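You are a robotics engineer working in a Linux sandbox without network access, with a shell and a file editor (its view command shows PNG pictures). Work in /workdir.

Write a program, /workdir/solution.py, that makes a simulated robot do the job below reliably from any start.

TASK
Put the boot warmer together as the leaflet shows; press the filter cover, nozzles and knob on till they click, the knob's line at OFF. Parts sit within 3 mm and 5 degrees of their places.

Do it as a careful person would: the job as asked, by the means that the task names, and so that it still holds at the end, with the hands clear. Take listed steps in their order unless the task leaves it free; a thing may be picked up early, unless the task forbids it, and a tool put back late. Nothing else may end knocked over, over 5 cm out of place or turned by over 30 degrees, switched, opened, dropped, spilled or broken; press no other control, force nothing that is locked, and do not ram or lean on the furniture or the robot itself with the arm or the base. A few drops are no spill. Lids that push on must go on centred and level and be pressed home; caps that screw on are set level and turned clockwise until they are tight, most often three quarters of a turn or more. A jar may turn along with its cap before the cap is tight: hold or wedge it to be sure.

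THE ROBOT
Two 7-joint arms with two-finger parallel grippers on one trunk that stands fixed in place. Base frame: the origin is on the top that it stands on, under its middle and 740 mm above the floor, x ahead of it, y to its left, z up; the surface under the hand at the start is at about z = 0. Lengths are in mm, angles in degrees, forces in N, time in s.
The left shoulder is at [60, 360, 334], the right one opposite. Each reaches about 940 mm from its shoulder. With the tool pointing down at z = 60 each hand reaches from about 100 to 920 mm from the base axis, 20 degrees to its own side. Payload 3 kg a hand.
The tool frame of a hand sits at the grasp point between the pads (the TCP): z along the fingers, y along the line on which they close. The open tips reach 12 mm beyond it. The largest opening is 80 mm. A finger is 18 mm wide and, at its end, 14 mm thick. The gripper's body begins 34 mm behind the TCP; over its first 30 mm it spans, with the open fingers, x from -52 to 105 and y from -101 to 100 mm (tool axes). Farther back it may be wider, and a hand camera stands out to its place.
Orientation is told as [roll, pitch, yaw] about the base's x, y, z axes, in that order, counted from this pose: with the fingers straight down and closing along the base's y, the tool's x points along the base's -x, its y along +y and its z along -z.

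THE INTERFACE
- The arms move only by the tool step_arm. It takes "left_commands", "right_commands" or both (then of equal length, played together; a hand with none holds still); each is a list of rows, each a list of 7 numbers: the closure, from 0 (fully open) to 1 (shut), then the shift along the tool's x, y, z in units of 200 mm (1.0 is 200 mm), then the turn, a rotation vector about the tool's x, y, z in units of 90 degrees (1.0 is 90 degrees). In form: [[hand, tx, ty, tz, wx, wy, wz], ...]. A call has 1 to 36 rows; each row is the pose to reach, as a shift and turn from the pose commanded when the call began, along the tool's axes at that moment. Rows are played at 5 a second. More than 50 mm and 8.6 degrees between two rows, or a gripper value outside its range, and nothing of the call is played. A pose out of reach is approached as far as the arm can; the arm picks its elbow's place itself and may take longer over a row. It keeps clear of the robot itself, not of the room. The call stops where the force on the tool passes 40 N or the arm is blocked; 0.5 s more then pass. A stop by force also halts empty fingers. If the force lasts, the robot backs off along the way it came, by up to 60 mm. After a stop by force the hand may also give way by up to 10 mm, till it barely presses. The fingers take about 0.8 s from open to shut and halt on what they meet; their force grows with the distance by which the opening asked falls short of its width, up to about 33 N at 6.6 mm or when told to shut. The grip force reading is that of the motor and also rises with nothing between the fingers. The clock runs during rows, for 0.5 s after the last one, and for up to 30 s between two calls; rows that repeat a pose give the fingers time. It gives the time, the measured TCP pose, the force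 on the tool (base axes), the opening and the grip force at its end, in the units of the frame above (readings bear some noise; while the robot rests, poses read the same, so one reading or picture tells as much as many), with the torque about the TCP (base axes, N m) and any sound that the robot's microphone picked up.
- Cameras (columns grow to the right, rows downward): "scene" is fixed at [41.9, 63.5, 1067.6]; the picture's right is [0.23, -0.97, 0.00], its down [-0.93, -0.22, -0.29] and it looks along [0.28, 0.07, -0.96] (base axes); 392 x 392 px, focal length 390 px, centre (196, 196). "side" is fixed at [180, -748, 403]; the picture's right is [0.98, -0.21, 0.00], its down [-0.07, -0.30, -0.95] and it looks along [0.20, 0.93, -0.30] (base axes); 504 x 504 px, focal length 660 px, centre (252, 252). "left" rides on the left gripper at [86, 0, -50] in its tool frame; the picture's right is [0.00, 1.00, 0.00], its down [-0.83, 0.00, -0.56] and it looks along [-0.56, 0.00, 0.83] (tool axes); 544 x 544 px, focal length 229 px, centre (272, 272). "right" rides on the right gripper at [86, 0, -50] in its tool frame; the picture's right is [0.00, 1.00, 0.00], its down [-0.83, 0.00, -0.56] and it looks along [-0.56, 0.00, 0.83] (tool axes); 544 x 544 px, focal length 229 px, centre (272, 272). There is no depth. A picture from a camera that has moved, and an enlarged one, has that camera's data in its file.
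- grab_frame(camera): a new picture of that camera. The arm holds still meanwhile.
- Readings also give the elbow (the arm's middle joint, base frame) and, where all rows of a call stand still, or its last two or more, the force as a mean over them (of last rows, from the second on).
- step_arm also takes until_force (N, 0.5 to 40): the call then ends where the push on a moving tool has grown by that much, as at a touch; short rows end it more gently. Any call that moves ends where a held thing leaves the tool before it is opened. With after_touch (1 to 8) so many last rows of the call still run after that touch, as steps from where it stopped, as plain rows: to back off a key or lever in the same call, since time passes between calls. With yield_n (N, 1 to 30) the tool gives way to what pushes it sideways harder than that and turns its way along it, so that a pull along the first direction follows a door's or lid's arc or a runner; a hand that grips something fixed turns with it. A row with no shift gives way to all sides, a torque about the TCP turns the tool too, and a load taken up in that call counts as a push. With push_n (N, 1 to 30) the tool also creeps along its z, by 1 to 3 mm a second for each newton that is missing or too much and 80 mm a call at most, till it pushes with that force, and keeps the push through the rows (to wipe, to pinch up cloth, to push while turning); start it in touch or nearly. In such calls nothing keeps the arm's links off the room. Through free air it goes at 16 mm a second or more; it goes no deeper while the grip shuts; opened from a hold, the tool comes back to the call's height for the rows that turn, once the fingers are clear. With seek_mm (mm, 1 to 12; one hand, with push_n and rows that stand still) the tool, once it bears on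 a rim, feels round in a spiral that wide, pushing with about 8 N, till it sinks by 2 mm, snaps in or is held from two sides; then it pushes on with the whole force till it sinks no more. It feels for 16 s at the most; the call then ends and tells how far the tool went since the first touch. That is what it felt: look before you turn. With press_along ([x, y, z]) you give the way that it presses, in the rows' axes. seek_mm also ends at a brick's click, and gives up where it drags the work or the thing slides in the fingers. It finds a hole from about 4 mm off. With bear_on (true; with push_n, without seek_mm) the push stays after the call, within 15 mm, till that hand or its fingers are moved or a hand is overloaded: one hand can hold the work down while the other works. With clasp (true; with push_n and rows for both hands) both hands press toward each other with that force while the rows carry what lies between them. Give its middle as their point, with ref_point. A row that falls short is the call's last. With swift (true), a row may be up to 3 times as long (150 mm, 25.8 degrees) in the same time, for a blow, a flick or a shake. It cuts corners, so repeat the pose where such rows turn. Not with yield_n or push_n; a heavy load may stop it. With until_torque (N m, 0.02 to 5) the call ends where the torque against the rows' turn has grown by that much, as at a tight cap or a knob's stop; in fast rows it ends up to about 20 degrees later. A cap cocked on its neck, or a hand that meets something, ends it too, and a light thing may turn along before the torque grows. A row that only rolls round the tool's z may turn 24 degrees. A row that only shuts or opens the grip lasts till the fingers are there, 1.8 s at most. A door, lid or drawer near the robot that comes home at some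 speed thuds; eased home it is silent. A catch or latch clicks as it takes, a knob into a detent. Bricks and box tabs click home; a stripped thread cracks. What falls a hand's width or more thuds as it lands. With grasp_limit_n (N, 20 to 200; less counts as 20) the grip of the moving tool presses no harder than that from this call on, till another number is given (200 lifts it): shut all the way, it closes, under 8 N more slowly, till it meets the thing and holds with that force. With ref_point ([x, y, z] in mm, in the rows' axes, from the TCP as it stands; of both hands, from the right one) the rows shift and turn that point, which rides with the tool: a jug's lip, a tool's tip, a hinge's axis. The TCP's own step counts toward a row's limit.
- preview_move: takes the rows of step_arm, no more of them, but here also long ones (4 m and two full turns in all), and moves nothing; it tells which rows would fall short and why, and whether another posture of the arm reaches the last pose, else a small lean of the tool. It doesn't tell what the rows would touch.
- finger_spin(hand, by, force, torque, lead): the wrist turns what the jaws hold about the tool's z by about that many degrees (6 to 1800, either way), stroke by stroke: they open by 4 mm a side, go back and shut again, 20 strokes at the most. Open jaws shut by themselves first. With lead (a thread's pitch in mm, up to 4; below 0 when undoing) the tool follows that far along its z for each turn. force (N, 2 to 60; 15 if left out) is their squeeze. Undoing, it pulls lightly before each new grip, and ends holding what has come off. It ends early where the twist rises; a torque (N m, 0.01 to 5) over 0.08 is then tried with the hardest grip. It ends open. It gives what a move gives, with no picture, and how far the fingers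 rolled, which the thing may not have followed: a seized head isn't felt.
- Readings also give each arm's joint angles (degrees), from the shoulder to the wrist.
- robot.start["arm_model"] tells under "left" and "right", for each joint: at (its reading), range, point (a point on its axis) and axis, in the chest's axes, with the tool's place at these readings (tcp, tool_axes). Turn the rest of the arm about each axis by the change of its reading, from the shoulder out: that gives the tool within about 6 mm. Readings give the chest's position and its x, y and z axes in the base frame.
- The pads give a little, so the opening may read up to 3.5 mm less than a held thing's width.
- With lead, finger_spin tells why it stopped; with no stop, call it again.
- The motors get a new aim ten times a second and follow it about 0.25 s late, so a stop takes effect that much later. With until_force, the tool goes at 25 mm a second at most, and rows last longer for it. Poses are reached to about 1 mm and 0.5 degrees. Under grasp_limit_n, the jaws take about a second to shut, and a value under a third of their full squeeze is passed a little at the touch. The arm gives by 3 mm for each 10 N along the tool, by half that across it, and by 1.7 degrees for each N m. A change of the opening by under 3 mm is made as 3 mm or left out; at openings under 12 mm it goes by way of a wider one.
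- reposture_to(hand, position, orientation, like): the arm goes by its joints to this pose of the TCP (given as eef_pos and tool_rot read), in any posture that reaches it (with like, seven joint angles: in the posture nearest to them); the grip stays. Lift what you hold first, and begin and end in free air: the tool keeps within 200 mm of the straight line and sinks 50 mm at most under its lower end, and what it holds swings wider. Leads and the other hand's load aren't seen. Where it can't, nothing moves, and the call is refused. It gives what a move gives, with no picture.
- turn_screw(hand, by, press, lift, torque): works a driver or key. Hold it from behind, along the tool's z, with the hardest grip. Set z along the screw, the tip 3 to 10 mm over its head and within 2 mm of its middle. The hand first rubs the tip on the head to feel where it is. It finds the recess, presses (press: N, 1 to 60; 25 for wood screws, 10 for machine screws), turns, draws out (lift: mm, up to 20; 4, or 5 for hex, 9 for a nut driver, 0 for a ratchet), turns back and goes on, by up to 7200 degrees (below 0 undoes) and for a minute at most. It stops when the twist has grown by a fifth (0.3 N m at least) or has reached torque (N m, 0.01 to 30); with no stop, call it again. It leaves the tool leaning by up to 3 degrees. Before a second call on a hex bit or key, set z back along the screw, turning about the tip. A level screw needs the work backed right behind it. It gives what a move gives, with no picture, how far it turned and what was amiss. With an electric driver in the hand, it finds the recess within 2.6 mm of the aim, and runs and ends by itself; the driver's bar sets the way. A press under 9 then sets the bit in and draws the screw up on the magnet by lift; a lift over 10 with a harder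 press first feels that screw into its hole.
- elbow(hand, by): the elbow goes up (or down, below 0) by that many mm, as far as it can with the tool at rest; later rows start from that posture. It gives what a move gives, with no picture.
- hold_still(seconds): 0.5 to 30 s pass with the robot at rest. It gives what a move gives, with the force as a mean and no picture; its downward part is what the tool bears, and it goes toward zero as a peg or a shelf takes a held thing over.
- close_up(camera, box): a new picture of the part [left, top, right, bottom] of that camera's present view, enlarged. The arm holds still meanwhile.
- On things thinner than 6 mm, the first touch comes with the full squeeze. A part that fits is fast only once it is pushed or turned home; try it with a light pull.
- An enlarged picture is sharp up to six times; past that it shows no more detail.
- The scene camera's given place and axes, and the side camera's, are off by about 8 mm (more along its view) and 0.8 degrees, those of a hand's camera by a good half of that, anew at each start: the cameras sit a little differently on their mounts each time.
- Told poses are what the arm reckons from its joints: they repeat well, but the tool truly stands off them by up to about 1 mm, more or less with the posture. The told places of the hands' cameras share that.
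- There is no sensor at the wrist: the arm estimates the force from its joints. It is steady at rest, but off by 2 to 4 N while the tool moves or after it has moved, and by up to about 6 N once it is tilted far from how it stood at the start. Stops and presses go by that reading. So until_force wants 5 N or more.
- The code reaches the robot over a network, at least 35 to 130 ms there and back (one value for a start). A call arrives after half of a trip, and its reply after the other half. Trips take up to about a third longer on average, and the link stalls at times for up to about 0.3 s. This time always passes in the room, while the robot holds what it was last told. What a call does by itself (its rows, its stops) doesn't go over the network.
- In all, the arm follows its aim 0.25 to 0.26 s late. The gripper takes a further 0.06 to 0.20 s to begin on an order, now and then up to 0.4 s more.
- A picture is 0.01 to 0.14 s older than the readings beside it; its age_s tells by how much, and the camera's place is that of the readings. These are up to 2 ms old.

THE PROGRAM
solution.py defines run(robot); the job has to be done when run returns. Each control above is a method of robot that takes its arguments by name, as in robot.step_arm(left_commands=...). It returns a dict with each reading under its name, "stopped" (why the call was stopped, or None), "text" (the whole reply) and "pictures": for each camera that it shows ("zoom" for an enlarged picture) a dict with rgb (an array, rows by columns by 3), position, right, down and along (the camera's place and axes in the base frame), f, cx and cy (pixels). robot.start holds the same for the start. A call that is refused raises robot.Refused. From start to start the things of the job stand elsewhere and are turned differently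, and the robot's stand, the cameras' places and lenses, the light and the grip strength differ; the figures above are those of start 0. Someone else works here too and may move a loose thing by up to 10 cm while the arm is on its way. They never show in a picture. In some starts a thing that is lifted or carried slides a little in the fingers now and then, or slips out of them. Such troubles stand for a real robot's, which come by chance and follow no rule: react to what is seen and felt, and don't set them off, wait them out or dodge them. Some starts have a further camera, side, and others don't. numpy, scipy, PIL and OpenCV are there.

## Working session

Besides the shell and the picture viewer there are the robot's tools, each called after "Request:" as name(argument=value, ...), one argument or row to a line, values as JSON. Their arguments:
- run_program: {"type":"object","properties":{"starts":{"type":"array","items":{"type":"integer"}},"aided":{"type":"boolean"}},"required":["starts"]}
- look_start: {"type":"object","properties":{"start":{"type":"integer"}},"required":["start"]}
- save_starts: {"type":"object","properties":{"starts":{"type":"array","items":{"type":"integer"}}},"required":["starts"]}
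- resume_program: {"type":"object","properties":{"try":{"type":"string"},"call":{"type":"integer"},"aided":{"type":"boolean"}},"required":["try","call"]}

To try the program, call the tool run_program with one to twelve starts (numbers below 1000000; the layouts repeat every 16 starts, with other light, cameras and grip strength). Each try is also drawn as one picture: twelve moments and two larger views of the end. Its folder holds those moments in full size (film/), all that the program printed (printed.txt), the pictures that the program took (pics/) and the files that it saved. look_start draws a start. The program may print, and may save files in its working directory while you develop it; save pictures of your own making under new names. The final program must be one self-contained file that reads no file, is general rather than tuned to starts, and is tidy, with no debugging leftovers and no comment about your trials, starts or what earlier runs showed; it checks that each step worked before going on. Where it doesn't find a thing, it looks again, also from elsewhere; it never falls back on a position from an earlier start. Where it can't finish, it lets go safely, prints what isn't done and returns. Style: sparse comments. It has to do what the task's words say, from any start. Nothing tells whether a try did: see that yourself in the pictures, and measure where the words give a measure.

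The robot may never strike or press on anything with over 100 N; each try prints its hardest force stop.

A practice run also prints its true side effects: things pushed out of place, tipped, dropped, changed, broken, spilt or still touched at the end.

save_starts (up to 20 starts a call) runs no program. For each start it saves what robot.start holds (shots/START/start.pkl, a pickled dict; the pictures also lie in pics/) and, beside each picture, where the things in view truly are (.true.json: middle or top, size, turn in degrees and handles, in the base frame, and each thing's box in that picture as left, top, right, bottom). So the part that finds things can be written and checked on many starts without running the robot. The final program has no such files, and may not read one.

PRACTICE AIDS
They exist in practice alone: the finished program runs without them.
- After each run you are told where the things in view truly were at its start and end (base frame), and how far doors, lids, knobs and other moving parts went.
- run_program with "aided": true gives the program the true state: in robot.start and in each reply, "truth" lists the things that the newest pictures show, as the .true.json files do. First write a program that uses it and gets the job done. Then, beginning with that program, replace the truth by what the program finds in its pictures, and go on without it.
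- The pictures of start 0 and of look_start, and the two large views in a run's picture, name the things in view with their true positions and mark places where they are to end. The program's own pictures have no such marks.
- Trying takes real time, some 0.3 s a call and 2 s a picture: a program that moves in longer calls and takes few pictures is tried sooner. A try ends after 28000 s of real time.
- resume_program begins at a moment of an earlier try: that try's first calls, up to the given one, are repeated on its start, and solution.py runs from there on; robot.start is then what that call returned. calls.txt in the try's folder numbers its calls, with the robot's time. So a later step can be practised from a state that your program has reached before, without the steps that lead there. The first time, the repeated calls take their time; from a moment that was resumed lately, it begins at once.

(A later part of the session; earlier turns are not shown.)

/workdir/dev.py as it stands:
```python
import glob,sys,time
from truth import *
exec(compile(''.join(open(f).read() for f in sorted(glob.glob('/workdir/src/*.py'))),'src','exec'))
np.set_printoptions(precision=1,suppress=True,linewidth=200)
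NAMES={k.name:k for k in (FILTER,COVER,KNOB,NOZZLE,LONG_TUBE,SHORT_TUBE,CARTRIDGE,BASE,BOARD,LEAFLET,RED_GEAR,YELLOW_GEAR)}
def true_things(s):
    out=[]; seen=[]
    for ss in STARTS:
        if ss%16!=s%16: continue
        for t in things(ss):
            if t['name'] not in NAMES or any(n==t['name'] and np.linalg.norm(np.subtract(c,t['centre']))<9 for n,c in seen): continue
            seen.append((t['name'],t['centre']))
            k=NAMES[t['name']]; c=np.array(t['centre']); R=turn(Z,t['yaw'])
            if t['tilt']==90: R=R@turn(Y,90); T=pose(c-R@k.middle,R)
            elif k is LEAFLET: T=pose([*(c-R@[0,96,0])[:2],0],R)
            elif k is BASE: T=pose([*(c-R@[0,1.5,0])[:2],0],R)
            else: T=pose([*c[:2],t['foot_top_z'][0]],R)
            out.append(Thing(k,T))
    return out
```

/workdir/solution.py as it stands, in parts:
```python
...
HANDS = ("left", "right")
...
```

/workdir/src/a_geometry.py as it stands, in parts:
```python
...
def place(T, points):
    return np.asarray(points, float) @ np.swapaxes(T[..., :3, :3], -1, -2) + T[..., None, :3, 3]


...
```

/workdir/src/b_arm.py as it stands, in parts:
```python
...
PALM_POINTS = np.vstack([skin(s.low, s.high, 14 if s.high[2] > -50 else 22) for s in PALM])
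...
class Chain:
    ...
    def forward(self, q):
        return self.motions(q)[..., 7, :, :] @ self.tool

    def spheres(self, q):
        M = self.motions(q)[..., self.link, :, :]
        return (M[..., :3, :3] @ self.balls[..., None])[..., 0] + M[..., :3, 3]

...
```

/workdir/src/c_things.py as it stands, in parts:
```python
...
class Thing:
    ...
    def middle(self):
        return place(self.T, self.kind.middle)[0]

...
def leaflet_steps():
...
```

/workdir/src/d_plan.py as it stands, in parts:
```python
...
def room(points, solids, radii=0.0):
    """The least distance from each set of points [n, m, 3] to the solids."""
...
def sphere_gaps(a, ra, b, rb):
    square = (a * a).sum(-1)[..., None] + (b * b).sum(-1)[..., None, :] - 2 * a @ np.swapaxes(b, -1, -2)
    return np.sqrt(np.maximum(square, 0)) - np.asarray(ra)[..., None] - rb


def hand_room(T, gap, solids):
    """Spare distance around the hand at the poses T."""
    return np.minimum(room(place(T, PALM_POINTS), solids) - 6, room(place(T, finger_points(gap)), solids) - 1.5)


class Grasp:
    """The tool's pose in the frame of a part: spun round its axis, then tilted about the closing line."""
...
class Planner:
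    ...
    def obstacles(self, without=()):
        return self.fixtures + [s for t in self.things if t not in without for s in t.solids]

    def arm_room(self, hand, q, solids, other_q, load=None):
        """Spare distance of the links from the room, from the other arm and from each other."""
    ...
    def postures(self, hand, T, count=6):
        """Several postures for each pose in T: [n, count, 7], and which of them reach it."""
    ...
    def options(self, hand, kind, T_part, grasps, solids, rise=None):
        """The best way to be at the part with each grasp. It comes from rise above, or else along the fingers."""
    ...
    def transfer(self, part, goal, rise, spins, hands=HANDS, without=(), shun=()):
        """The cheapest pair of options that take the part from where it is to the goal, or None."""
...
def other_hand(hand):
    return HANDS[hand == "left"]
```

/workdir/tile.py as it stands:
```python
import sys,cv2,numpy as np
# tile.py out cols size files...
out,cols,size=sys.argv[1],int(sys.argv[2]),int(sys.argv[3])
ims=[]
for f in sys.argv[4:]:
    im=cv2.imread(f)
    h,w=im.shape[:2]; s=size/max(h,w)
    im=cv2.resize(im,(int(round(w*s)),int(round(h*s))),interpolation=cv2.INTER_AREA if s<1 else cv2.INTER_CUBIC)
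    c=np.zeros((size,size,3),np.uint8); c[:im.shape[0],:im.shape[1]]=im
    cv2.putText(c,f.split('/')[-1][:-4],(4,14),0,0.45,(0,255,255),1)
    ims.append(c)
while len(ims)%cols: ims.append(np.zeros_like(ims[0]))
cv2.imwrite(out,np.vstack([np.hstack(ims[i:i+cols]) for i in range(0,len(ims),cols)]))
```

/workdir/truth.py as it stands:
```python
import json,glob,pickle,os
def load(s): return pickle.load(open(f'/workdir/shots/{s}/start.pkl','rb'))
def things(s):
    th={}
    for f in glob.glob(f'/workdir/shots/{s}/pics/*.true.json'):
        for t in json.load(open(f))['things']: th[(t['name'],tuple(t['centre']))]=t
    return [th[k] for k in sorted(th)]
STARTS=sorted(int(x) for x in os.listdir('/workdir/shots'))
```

View /tmp/a.png

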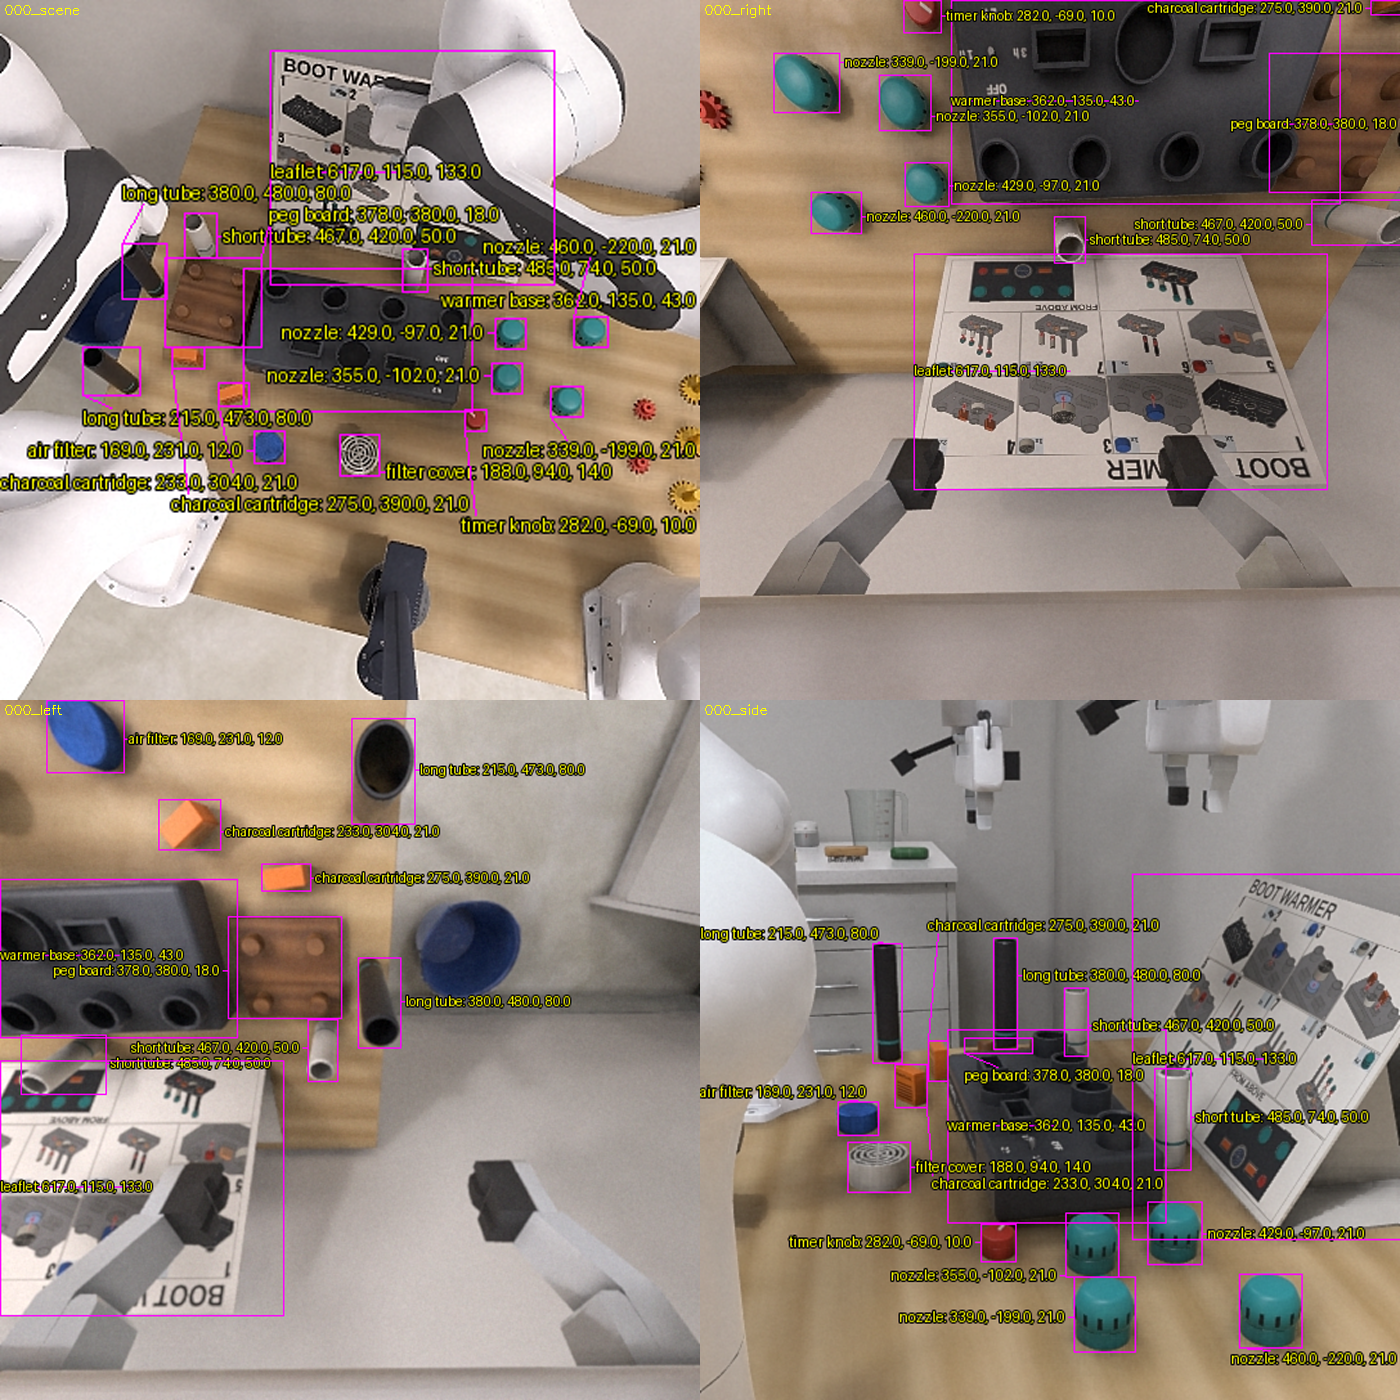

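```bash
cd /workdir; cat > t_why.py <<'E'
from dev import *
cases=[(0,CARTRIDGE,(233,304)),(0,KNOB,(282,-69)),(1,CARTRIDGE,(198,390)),(2,CARTRIDGE,(208,452)),(3,KNOB,(290,-90)),(4,CARTRIDGE,(254,516)),(5,FILTER,(186,305)),(8,CARTRIDGE,(199,272)),(9,FILTER,(217,393)),(10,FILTER,(207,335)),(10,CARTRIDGE,(181,478)),(10,SHORT_TUBE,(478,373)),(11,FILTER,(208,295)),(11,CARTRIDGE,(268,474)),(13,CARTRIDGE,(203,347)),(13,CARTRIDGE,(468,317)),(13,SHORT_TUBE,(245,295))]
for s,kind,xy in cases[int(sys.argv[1])::2]:
    P=Planner(load(s)); P.things=true_things(s); P.q=dict(P.parked)
    base=[t for t in P.things if t.kind is BASE][0]
    part=min([t for t in P.things if t.kind is kind],key=lambda t:np.linalg.norm(t.middle[:2]-xy))
    steps=leaflet_steps(); k=[i for i,st in enumerate(steps) if st.kind is kind][-1]
    for st in steps[:k]:
        o=[t for t in P.things if t.kind is st.kind and not t.fitted and t is not part][0]; o.T=base.T@st.seat; o.fitted=True
    st=steps[k]; goal=base.T@st.seat; solids=P.obstacles((part,))
    line=f'L{s} {kind.name} {xy}: '
    for h in HANDS:
        a=set();b=set()
        for height in kind.grips:
          for tilt in range(-90,91,15):
            for off in ((0,) if kind.round else (0,90)):
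                gs=[Grasp(kind,height,sp,tilt) for sp in range(off,360,15 if kind.round else 180)]
                if room(place(gs[0].T[None], PALM_POINTS), kind.solids)[0] < 4: continue
                tag=f"{tilt}{'*' if height!=kind.grips[0] else ''}{'w' if off else ''}"
                if P.options(h,kind,part.T,gs,solids): a.add(tag)
                if P.options(h,kind,goal,gs,solids,st.depth+HOVER): b.add(tag)
        line+=f'\n    {h} pick {sorted(a)} put {len(b)}'+(f' {sorted(b)}' if len(b)<8 else '')
    near=[t for t in P.things if t is not part and not t.fitted and t.kind in KIT and min(np.linalg.norm(t.middle[:2]-part.middle[:2]),np.linalg.norm(t.middle[:2]-goal[:2,3]))<170]
    for t in near:
        r=P.transfer(part,goal,st.depth+HOVER,kind.spins,without=(t,))
        if r: line+=f'\n    ok without {t.kind.name} {t.middle} {r[0].hand} tilt {r[0].grasp.tilt} c{r[2]:.0f}'
    print(line,flush=True)
E
export OMP_NUM_THREADS=1; (python3 t_why.py 0 > /tmp/w0.txt &  python3 t_why.py 1 > /tmp/w1.txt; wait); cat /tmp/w0.txt /tmp/w1.txt
```

```text
L0 charcoal cartridge (233, 304): 
    left pick [] put 16
    right pick [] put 16
L1 charcoal cartridge (198, 390): 
    left pick [] put 16
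    right pick [] put 16
L3 timer knob (290, -90): 
    left pick ['-15', '15'] put 6 ['-15', '-30', '0', '15', '30', '60']
    right pick ['-15'] put 6 ['-15', '-30', '0', '15', '30', '60']
L5 air filter (186, 305): 
    left pick [] put 10
    right pick [] put 10
L9 air filter (217, 393): 
    left pick [] put 7 ['-15', '-15*', '-30', '0*', '15', '15*', '30']
    right pick [] put 10
L10 charcoal cartridge (181, 478): 
    left pick [] put 14
    right pick [] put 16
L11 air filter (208, 295): 
    left pick [] put 9
    right pick [] put 10
L13 charcoal cartridge (203, 347): 
    left pick [] put 16
    right pick [] put 16
L13 short tube (245, 295): 
    left pick [] put 17
    right pick [] put 17
L0 timer knob (282, -69): 
    left pick ['-15', '15', '30'] put 6 ['-15', '-30', '0', '15', '30', '60']
    right pick ['-15', '15', '30'] put 6 ['-15', '-30', '0', '15', '30', '60']
    ok without nozzle [ 355. -102.   21.] left tilt 30 c15
L2 charcoal cartridge (208, 452): 
    left pick [] put 16
    right pick [] put 16
    ok without long tube [277. 420.  80.] left tilt 45 c18
L4 charcoal cartridge (254, 516): 
    left pick [] put 15
    right pick [] put 16
    ok without long tube [352. 582.  80.] left tilt 30 c16
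    ok without short tube [240. 439.  50.] left tilt -15 c24
    ok without short tube [244. 377.  50.] left tilt 15 c19
L8 charcoal cartridge (199, 272): 
    left pick [] put 20
    right pick [] put 19
    ok without long tube [233. 189.  80.] right tilt -15 c16
L10 air filter (207, 335): 
    left pick [] put 7 ['-15', '-15*', '-30', '0*', '15', '15*', '30']
    right pick [] put 10
L10 short tube (478, 373): 
    left pick [] put 17
    right pick [] put 17
L11 charcoal cartridge (268, 474): 
    left pick ['60w'] put 18
    right pick [] put 19
    ok without long tube [329. 491.  96.] left tilt 30 c18
L13 charcoal cartridge (468, 317): 
    left pick [] put 16
    right pick [] put 16
    ok without long tube [456. 414.  80.] left tilt 15 c15
```

```bash
cd /workdir; cat > t_why2.py <<'E'
from dev import *
cases=[(0,CARTRIDGE,(233,304)),(1,CARTRIDGE,(198,390)),(5,FILTER,(186,305)),(9,FILTER,(217,393)),(10,FILTER,(207,335)),(10,CARTRIDGE,(181,478)),(10,SHORT_TUBE,(478,373)),(11,FILTER,(208,295)),(13,CARTRIDGE,(203,347)),(13,SHORT_TUBE,(245,295))]
for s,kind,xy in cases[int(sys.argv[1])::2]:
    P=Planner(load(s)); P.things=true_things(s); P.q=dict(P.parked)
    part=min([t for t in P.things if t.kind is kind],key=lambda t:np.linalg.norm(t.middle[:2]-xy))
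    solids=P.obstacles([t for t in P.things if t.kind in KIT])
    print(f'L{s} {kind.name} {xy}')
    for h in HANDS:
        rows=[]; ch=P.chains[h]; ot=P.chains[other_hand(h)]; oq=P.parked[other_hand(h)]
        for height in kind.grips:
          for tilt in range(-165,180,15):
            for off in ((0,) if kind.round else (0,90)):
                gs=[Grasp(kind,height,sp,tilt) for sp in range(off,360,15 if kind.round else 180)]
                if room(place(gs[0].T[None], PALM_POINTS), kind.solids)[0] < 4: continue
                T=part.T@np.array([g.T for g in gs]); hr=hand_room(T,gs[0].gap,solids); hr[abs(T[:,2,1])>.2]=-99
                k=np.flatnonzero(hr>-8)
                if not len(k): continue
                q,ok=P.postures(h,T[k],12)
                for i,qq,o in zip(k,q,ok):
                    if not o.any(): continue
                    qq=qq[o]; b=ch.spheres(qq); mv=(ch.link>=1)&(ch.link<7)
                    r1=room(b[:,mv],solids,ch.radii[mv])-6; r2=sphere_gaps(b,ch.radii,ot.spheres(oq),ot.radii).min((1,2))-12
                    tot=P.arm_room(h,qq,solids,oq); j=tot.argmax()
                    rows.append((min(tot[j],hr[i]),f"tilt {tilt} h{height} sp{gs[i].spin} hand {hr[i]:.0f} room {r1[j]:.0f} other {r2[j]:.0f} tot {tot[j]:.0f} q{qq[j].round()}"))
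        rows.sort(reverse=True)
        for r in rows[:3]: print('    ',h,r[1])
E
export OMP_NUM_THREADS=1; (python3 t_why2.py 0 > /tmp/w0.txt &  python3 t_why2.py 1 > /tmp/w1.txt; wait); cat /tmp/w0.txt /tmp/w1.txt; python3 -c "
from dev import *
print(load(0)['arm_model']['left']['range'])"
```

```text
L0 charcoal cartridge (233, 304)
     left tilt 0 h32 sp180 hand 4 room 54 other 361 tot 41 q[  38.   12.    1.  168.  133.   -0. -152.]
     left tilt 0 h21 sp180 hand -1 room 54 other 459 tot 43 q[  -9.   15.    6.  167. -136.    2.   75.]
     left tilt 15 h21 sp0 hand -1 room 38 other 449 tot 12 q[-14.  12.  28. 169. 156.  12. -21.]
     right tilt 0 h32 sp180 hand 4 room 54 other 2 tot 2 q[  41.   59.   42.   90.  -48.   51. -201.]
     right tilt 0 h21 sp180 hand -1 room 54 other 7 tot 7 q[  48.   56.   32.   90.  -38.   46. -206.]
     right tilt 0 h32 sp0 hand -3 room 25 other 2 tot 2 q[ 69.  48.   7.  92.  -8.  40. -42.]
L5 air filter (186, 305)
     left tilt 0 h23 sp60 hand 4 room 24 other 344 tot 16 q[ 49.  14.  -8. 170. 155.   4.  41.]
     left tilt 0 h23 sp75 hand 1 room 24 other 346 tot 17 q[ 47.  14.  -7. 170. 156.   4.  55.]
     left tilt 0 h23 sp45 hand 0 room 24 other 458 tot 7 q[  -7.   14.   11.  171. -151.    5.  -66.]
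     right tilt 15 h23 sp285 hand 7 room 51 other 4 tot 4 q[ 39.  67.  49.  84. -39.  59.  75.]
     right tilt 30 h23 sp270 hand 1 room 33 other 2 tot 2 q[47. 61. 33. 83. -2. 56. 66.]
     right tilt 15 h13 sp285 hand 0 room 49 other 7 tot 7 q[ 39.  68.  49.  83. -40.  59.  75.]
L10 air filter (207, 335)
     left tilt 0 h23 sp75 hand -4 room 35 other 366 tot 15 q[ 38.  14.  -9. 170. 148.   4. -89.]
     left tilt 0 h13 sp75 hand -4 room 32 other 355 tot 14 q[ 41.  17. -11. 169. 149.   6. -90.]
     left tilt 0 h23 sp195 hand -6 room 35 other 366 tot 30 q[ 38.  14.  -9. 170. 148.   4.  30.]
     right tilt 15 h13 sp60 hand -8 room 40 other -3 tot -3 q[ 46.  69.  43.  74. -33.  59.  74.]
     right tilt 0 h13 sp75 hand -4 room 32 other -13 tot -13 q[ 44.  67.  46.  81. -54.  55.  75.]
     right tilt 0 h13 sp195 hand -6 room 32 other -13 tot -13 q[ 41.  71.  52.  80. -61.  59. -43.]
L10 short tube (478, 373)
     left tilt 0 h81 sp30 hand 30 room 54 other 456 tot 54 q[ -2.  10.  -0. 153.   0.  18.   0.]
     left tilt 15 h81 sp30 hand 29 room 54 other 458 tot 54 q[ -2.  13.   0. 142.   0.  39.   0.]
     left tilt 0 h81 sp15 hand 24 room 54 other 456 tot 54 q[ -2.  10.  -0. 153.   0.  18. -15.]
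     right tilt 15 h81 sp240 hand 16 room 54 other 85 tot 54 q[  63.   73.   -2.   41.   -6.   53. -147.]
     right tilt 15 h81 sp255 hand 11 room 54 other 91 tot 54 q[  61.   71.   -1.   46.   -3.   49. -164.]
     right tilt -15 h81 sp60 hand 11 room 54 other 85 tot 54 q[63. 73. -2. 41. -6. 53. 33.]
L13 charcoal cartridge (203, 347)
     left tilt 0 h32 sp0 hand 5 room 33 other 462 tot 15 q[ -19.   11.    6.  171. -149.    2.  -72.]
     left tilt 0 h21 sp0 hand 4 room 29 other 383 tot 26 q[ 30.  15.  -8. 169. 153.   4.  22.]
     left tilt 60 h32 sp270 hand 2 room 50 other 519 tot 44 q[-80.  28.  39. 167.   9.  47.  18.]
     right tilt 30 h32 sp180 hand 4 room 50 other 5 tot 5 q[46. 60. 35. 87.  0. 36. 92.]
     right tilt 30 h21 sp180 hand 4 room 39 other 6 tot 6 q[46. 62. 35. 86. -1. 36. 92.]
     right tilt 45 h32 sp180 hand -5 room 23 other 25 tot 23 q[59. 57. 16. 84. 47. 47. 60.]
L1 charcoal cartridge (198, 390)
     left tilt 45 h32 sp270 hand 18 room 54 other 503 tot 37 q[-66.  14.  36. 170.   1.  43.  12.]
     left tilt 45 h21 sp270 hand 7 room 53 other 523 tot 37 q[-91.  27.  49. 168. -25.  44.  30.]
     left tilt 0 h21 sp90 hand 3 room 27 other 414 tot 21 q[ 22.  14. -13. 171. 148.   6.  83.]
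     right tilt 45 h21 sp180 hand 0 room 17 other 7 tot 7 q[45. 68. 40. 86. 20. 18. 88.]
     right tilt 45 h32 sp180 hand 0 room 27 other -5 tot -5 q[55. 60. 27. 84. 46. 24. 74.]
     right tilt 60 h32 sp180 hand -1 room -8 other 42 tot -8 q[62. 59. 15. 82. 81. 40. 48.]
L9 air filter (217, 393)
     left tilt 0 h23 sp150 hand -5 room 46 other 491 tot 16 q[ -55.   14.   18.  171. -135.    6.   77.]
     left tilt 0 h13 sp150 hand -5 room 43 other 496 tot 20 q[ -60.   18.   21.  170. -136.    9.   77.]
     left tilt 0 h23 sp45 hand -7 room 46 other 475 tot 20 q[ -38.   14.    7.  168. -145.    3.  -12.]
     right tilt 0 h23 sp15 hand -7 room 45 other -39 tot -39 q[  48.   83.   61.   57.  -68.   71. -106.]
     right tilt 0 h23 sp225 hand -7 room 46 other -42 tot -42 q[ 51.  79.  53.  57. -59.  67.  43.]
     right tilt 15 h13 sp345 hand 0 room 7 other -46 tot -46 q[ 64.  71.  30.  59. -51.  62. -72.]
L10 charcoal cartridge (181, 478)
     left tilt 0 h32 sp0 hand 22 room 54 other 463 tot 45 q[-20.  12.  -3. 169. 137.   1.  44.]
     left tilt 0 h21 sp0 hand 10 room 53 other 462 tot 48 q[-18.  15.  -7. 167. 143.   3.  38.]
     left tilt 45 h32 sp270 hand 7 room 54 other 511 tot 43 q[-73.  11.   6. 170.  48.  43.  -0.]
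L11 air filter (208, 295)
     left tilt 0 h23 sp75 hand 4 room 46 other 337 tot 23 q[ 51.  14.  -8. 168. 143.   3. -87.]
     left tilt 0 h23 sp90 hand -7 room 46 other 449 tot 11 q[  -0.   14.    6.  168. -146.    3. -181.]
     left tilt 0 h23 sp180 hand -7 room 46 other 458 tot 27 q[  -6.   14.    9.  169. -142.    3.  -97.]
     right tilt 15 h23 sp60 hand -2 room 48 other 4 tot 4 q[ 36.  63.  46.  91. -36.  49.  93.]
     right tilt 0 h13 sp75 hand 2 room 44 other -3 tot -3 q[ 49.  55.  31.  94. -39.  43.  86.]
     right tilt 15 h13 sp60 hand -6 room 39 other 4 tot 4 q[60. 51. 16. 92.  3. 42. 71.]
L13 short tube (245, 295)
     left tilt -75 h50.0 sp0 hand 3 room 52 other 390 tot 23 q[ 25.  12.  -1. 169. 144.  16.  -2.]
     left tilt 75 h50.0 sp180 hand 2 room 52 other 402 tot 23 q[  17.   12.    6.  169.  146.   15. -185.]
     left tilt 90 h81 sp180 hand 1 room 54 other 351 tot 25 q[  42.   17.   -9.  167.  140.    4. -169.]
     right tilt 90 h81 sp180 hand 1 room 54 other 4 tot 4 q[  48.   60.   35.   84.  -41.   49. -201.]
     right tilt -90 h81 sp0 hand -1 room 54 other 4 tot 4 q[ 57.  56.  23.  85. -27.  44. -27.]
     right tilt 75 h50.0 sp180 hand 2 room 52 other -3 tot -3 q[  53.   61.   32.   78.  -43.   65. -200.]
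[[-164.0, 164.0], [-99.0, 99.0], [-164.0, 164.0], [6.0, 174.0], [-164.0, 164.0], [-33.0, 179.0], [-209.0, 119.0]]
```

```bash
cd /workdir; cat > /tmp/p.py <<'E'
import sys; sys.path.insert(0,'/workdir')
from dev import *
P=Planner(load(0)); ch=P.chains['left']
for q in ([0,-45,0,95,0,90,-45],[0,-45,0,60,0,90,-45],[0,-35,0,35,0,90,-45],[0,-50,0,50,0,120,-45],[0,-60,0,85,0,120,-45],[160,0,0,150,0,30,-45]):
    q=np.array(q,float); b=ch.spheres(q); T=ch.forward(q)
    print(q,T[:3,3],T[:3,2].round(2),'min',(b-ch.radii[:,None]).min(0),'max',(b+ch.radii[:,None]).max(0),P.arm_room('left',q[None],P.fixtures,P.parked['right']))
E
python3 /tmp/p.py; python3 tile.py /tmp/a.png 4 450 shots/{2,4,6,9,10,12,13,14}/pics/000_scene.png
```

```text
[  0. -45.   0.  95.   0.  90. -45.] [336.5 360.2 824.1] [ 0.6  0.  -0.8] min [-186.2  228.    74.2] max [ 380.8  494.1 1059.5] [54.]
[  0. -45.   0.  60.   0.  90. -45.] [ 137.3  360.1 1039.8] [ 1.   0.  -0.3] min [-223.1  228.    74.2] max [ 163.3  494.  1160.5] [54.]
[  0. -35.   0.  35.   0.  90. -45.] [  70.8  360.1 1112.5] [1. 0. 0.] min [-221.2  228.    74.2] max [ 122.   494.  1203.4] [54.]
[  0. -50.   0.  50.   0. 120. -45.] [ 11.7 360.  957.3] [ 0.9  0.  -0.5] min [-271.6  228.    74.2] max [ 122.   493.9 1128.3] [54.]
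[  0. -60.   0.  85.   0. 120. -45.] [105.9 360.1 827.5] [ 0.6  0.  -0.8] min [-271.8  228.    74.2] max [ 152.4  494.  1075.7] [54.]
[160.   0.   0. 150.   0.  30. -45.] [-347.8  211.4  151.9] [-0. -0. -1.] min [-418.2  106.2   74.2] max [144.6 487.7 710.3] [54.]
```

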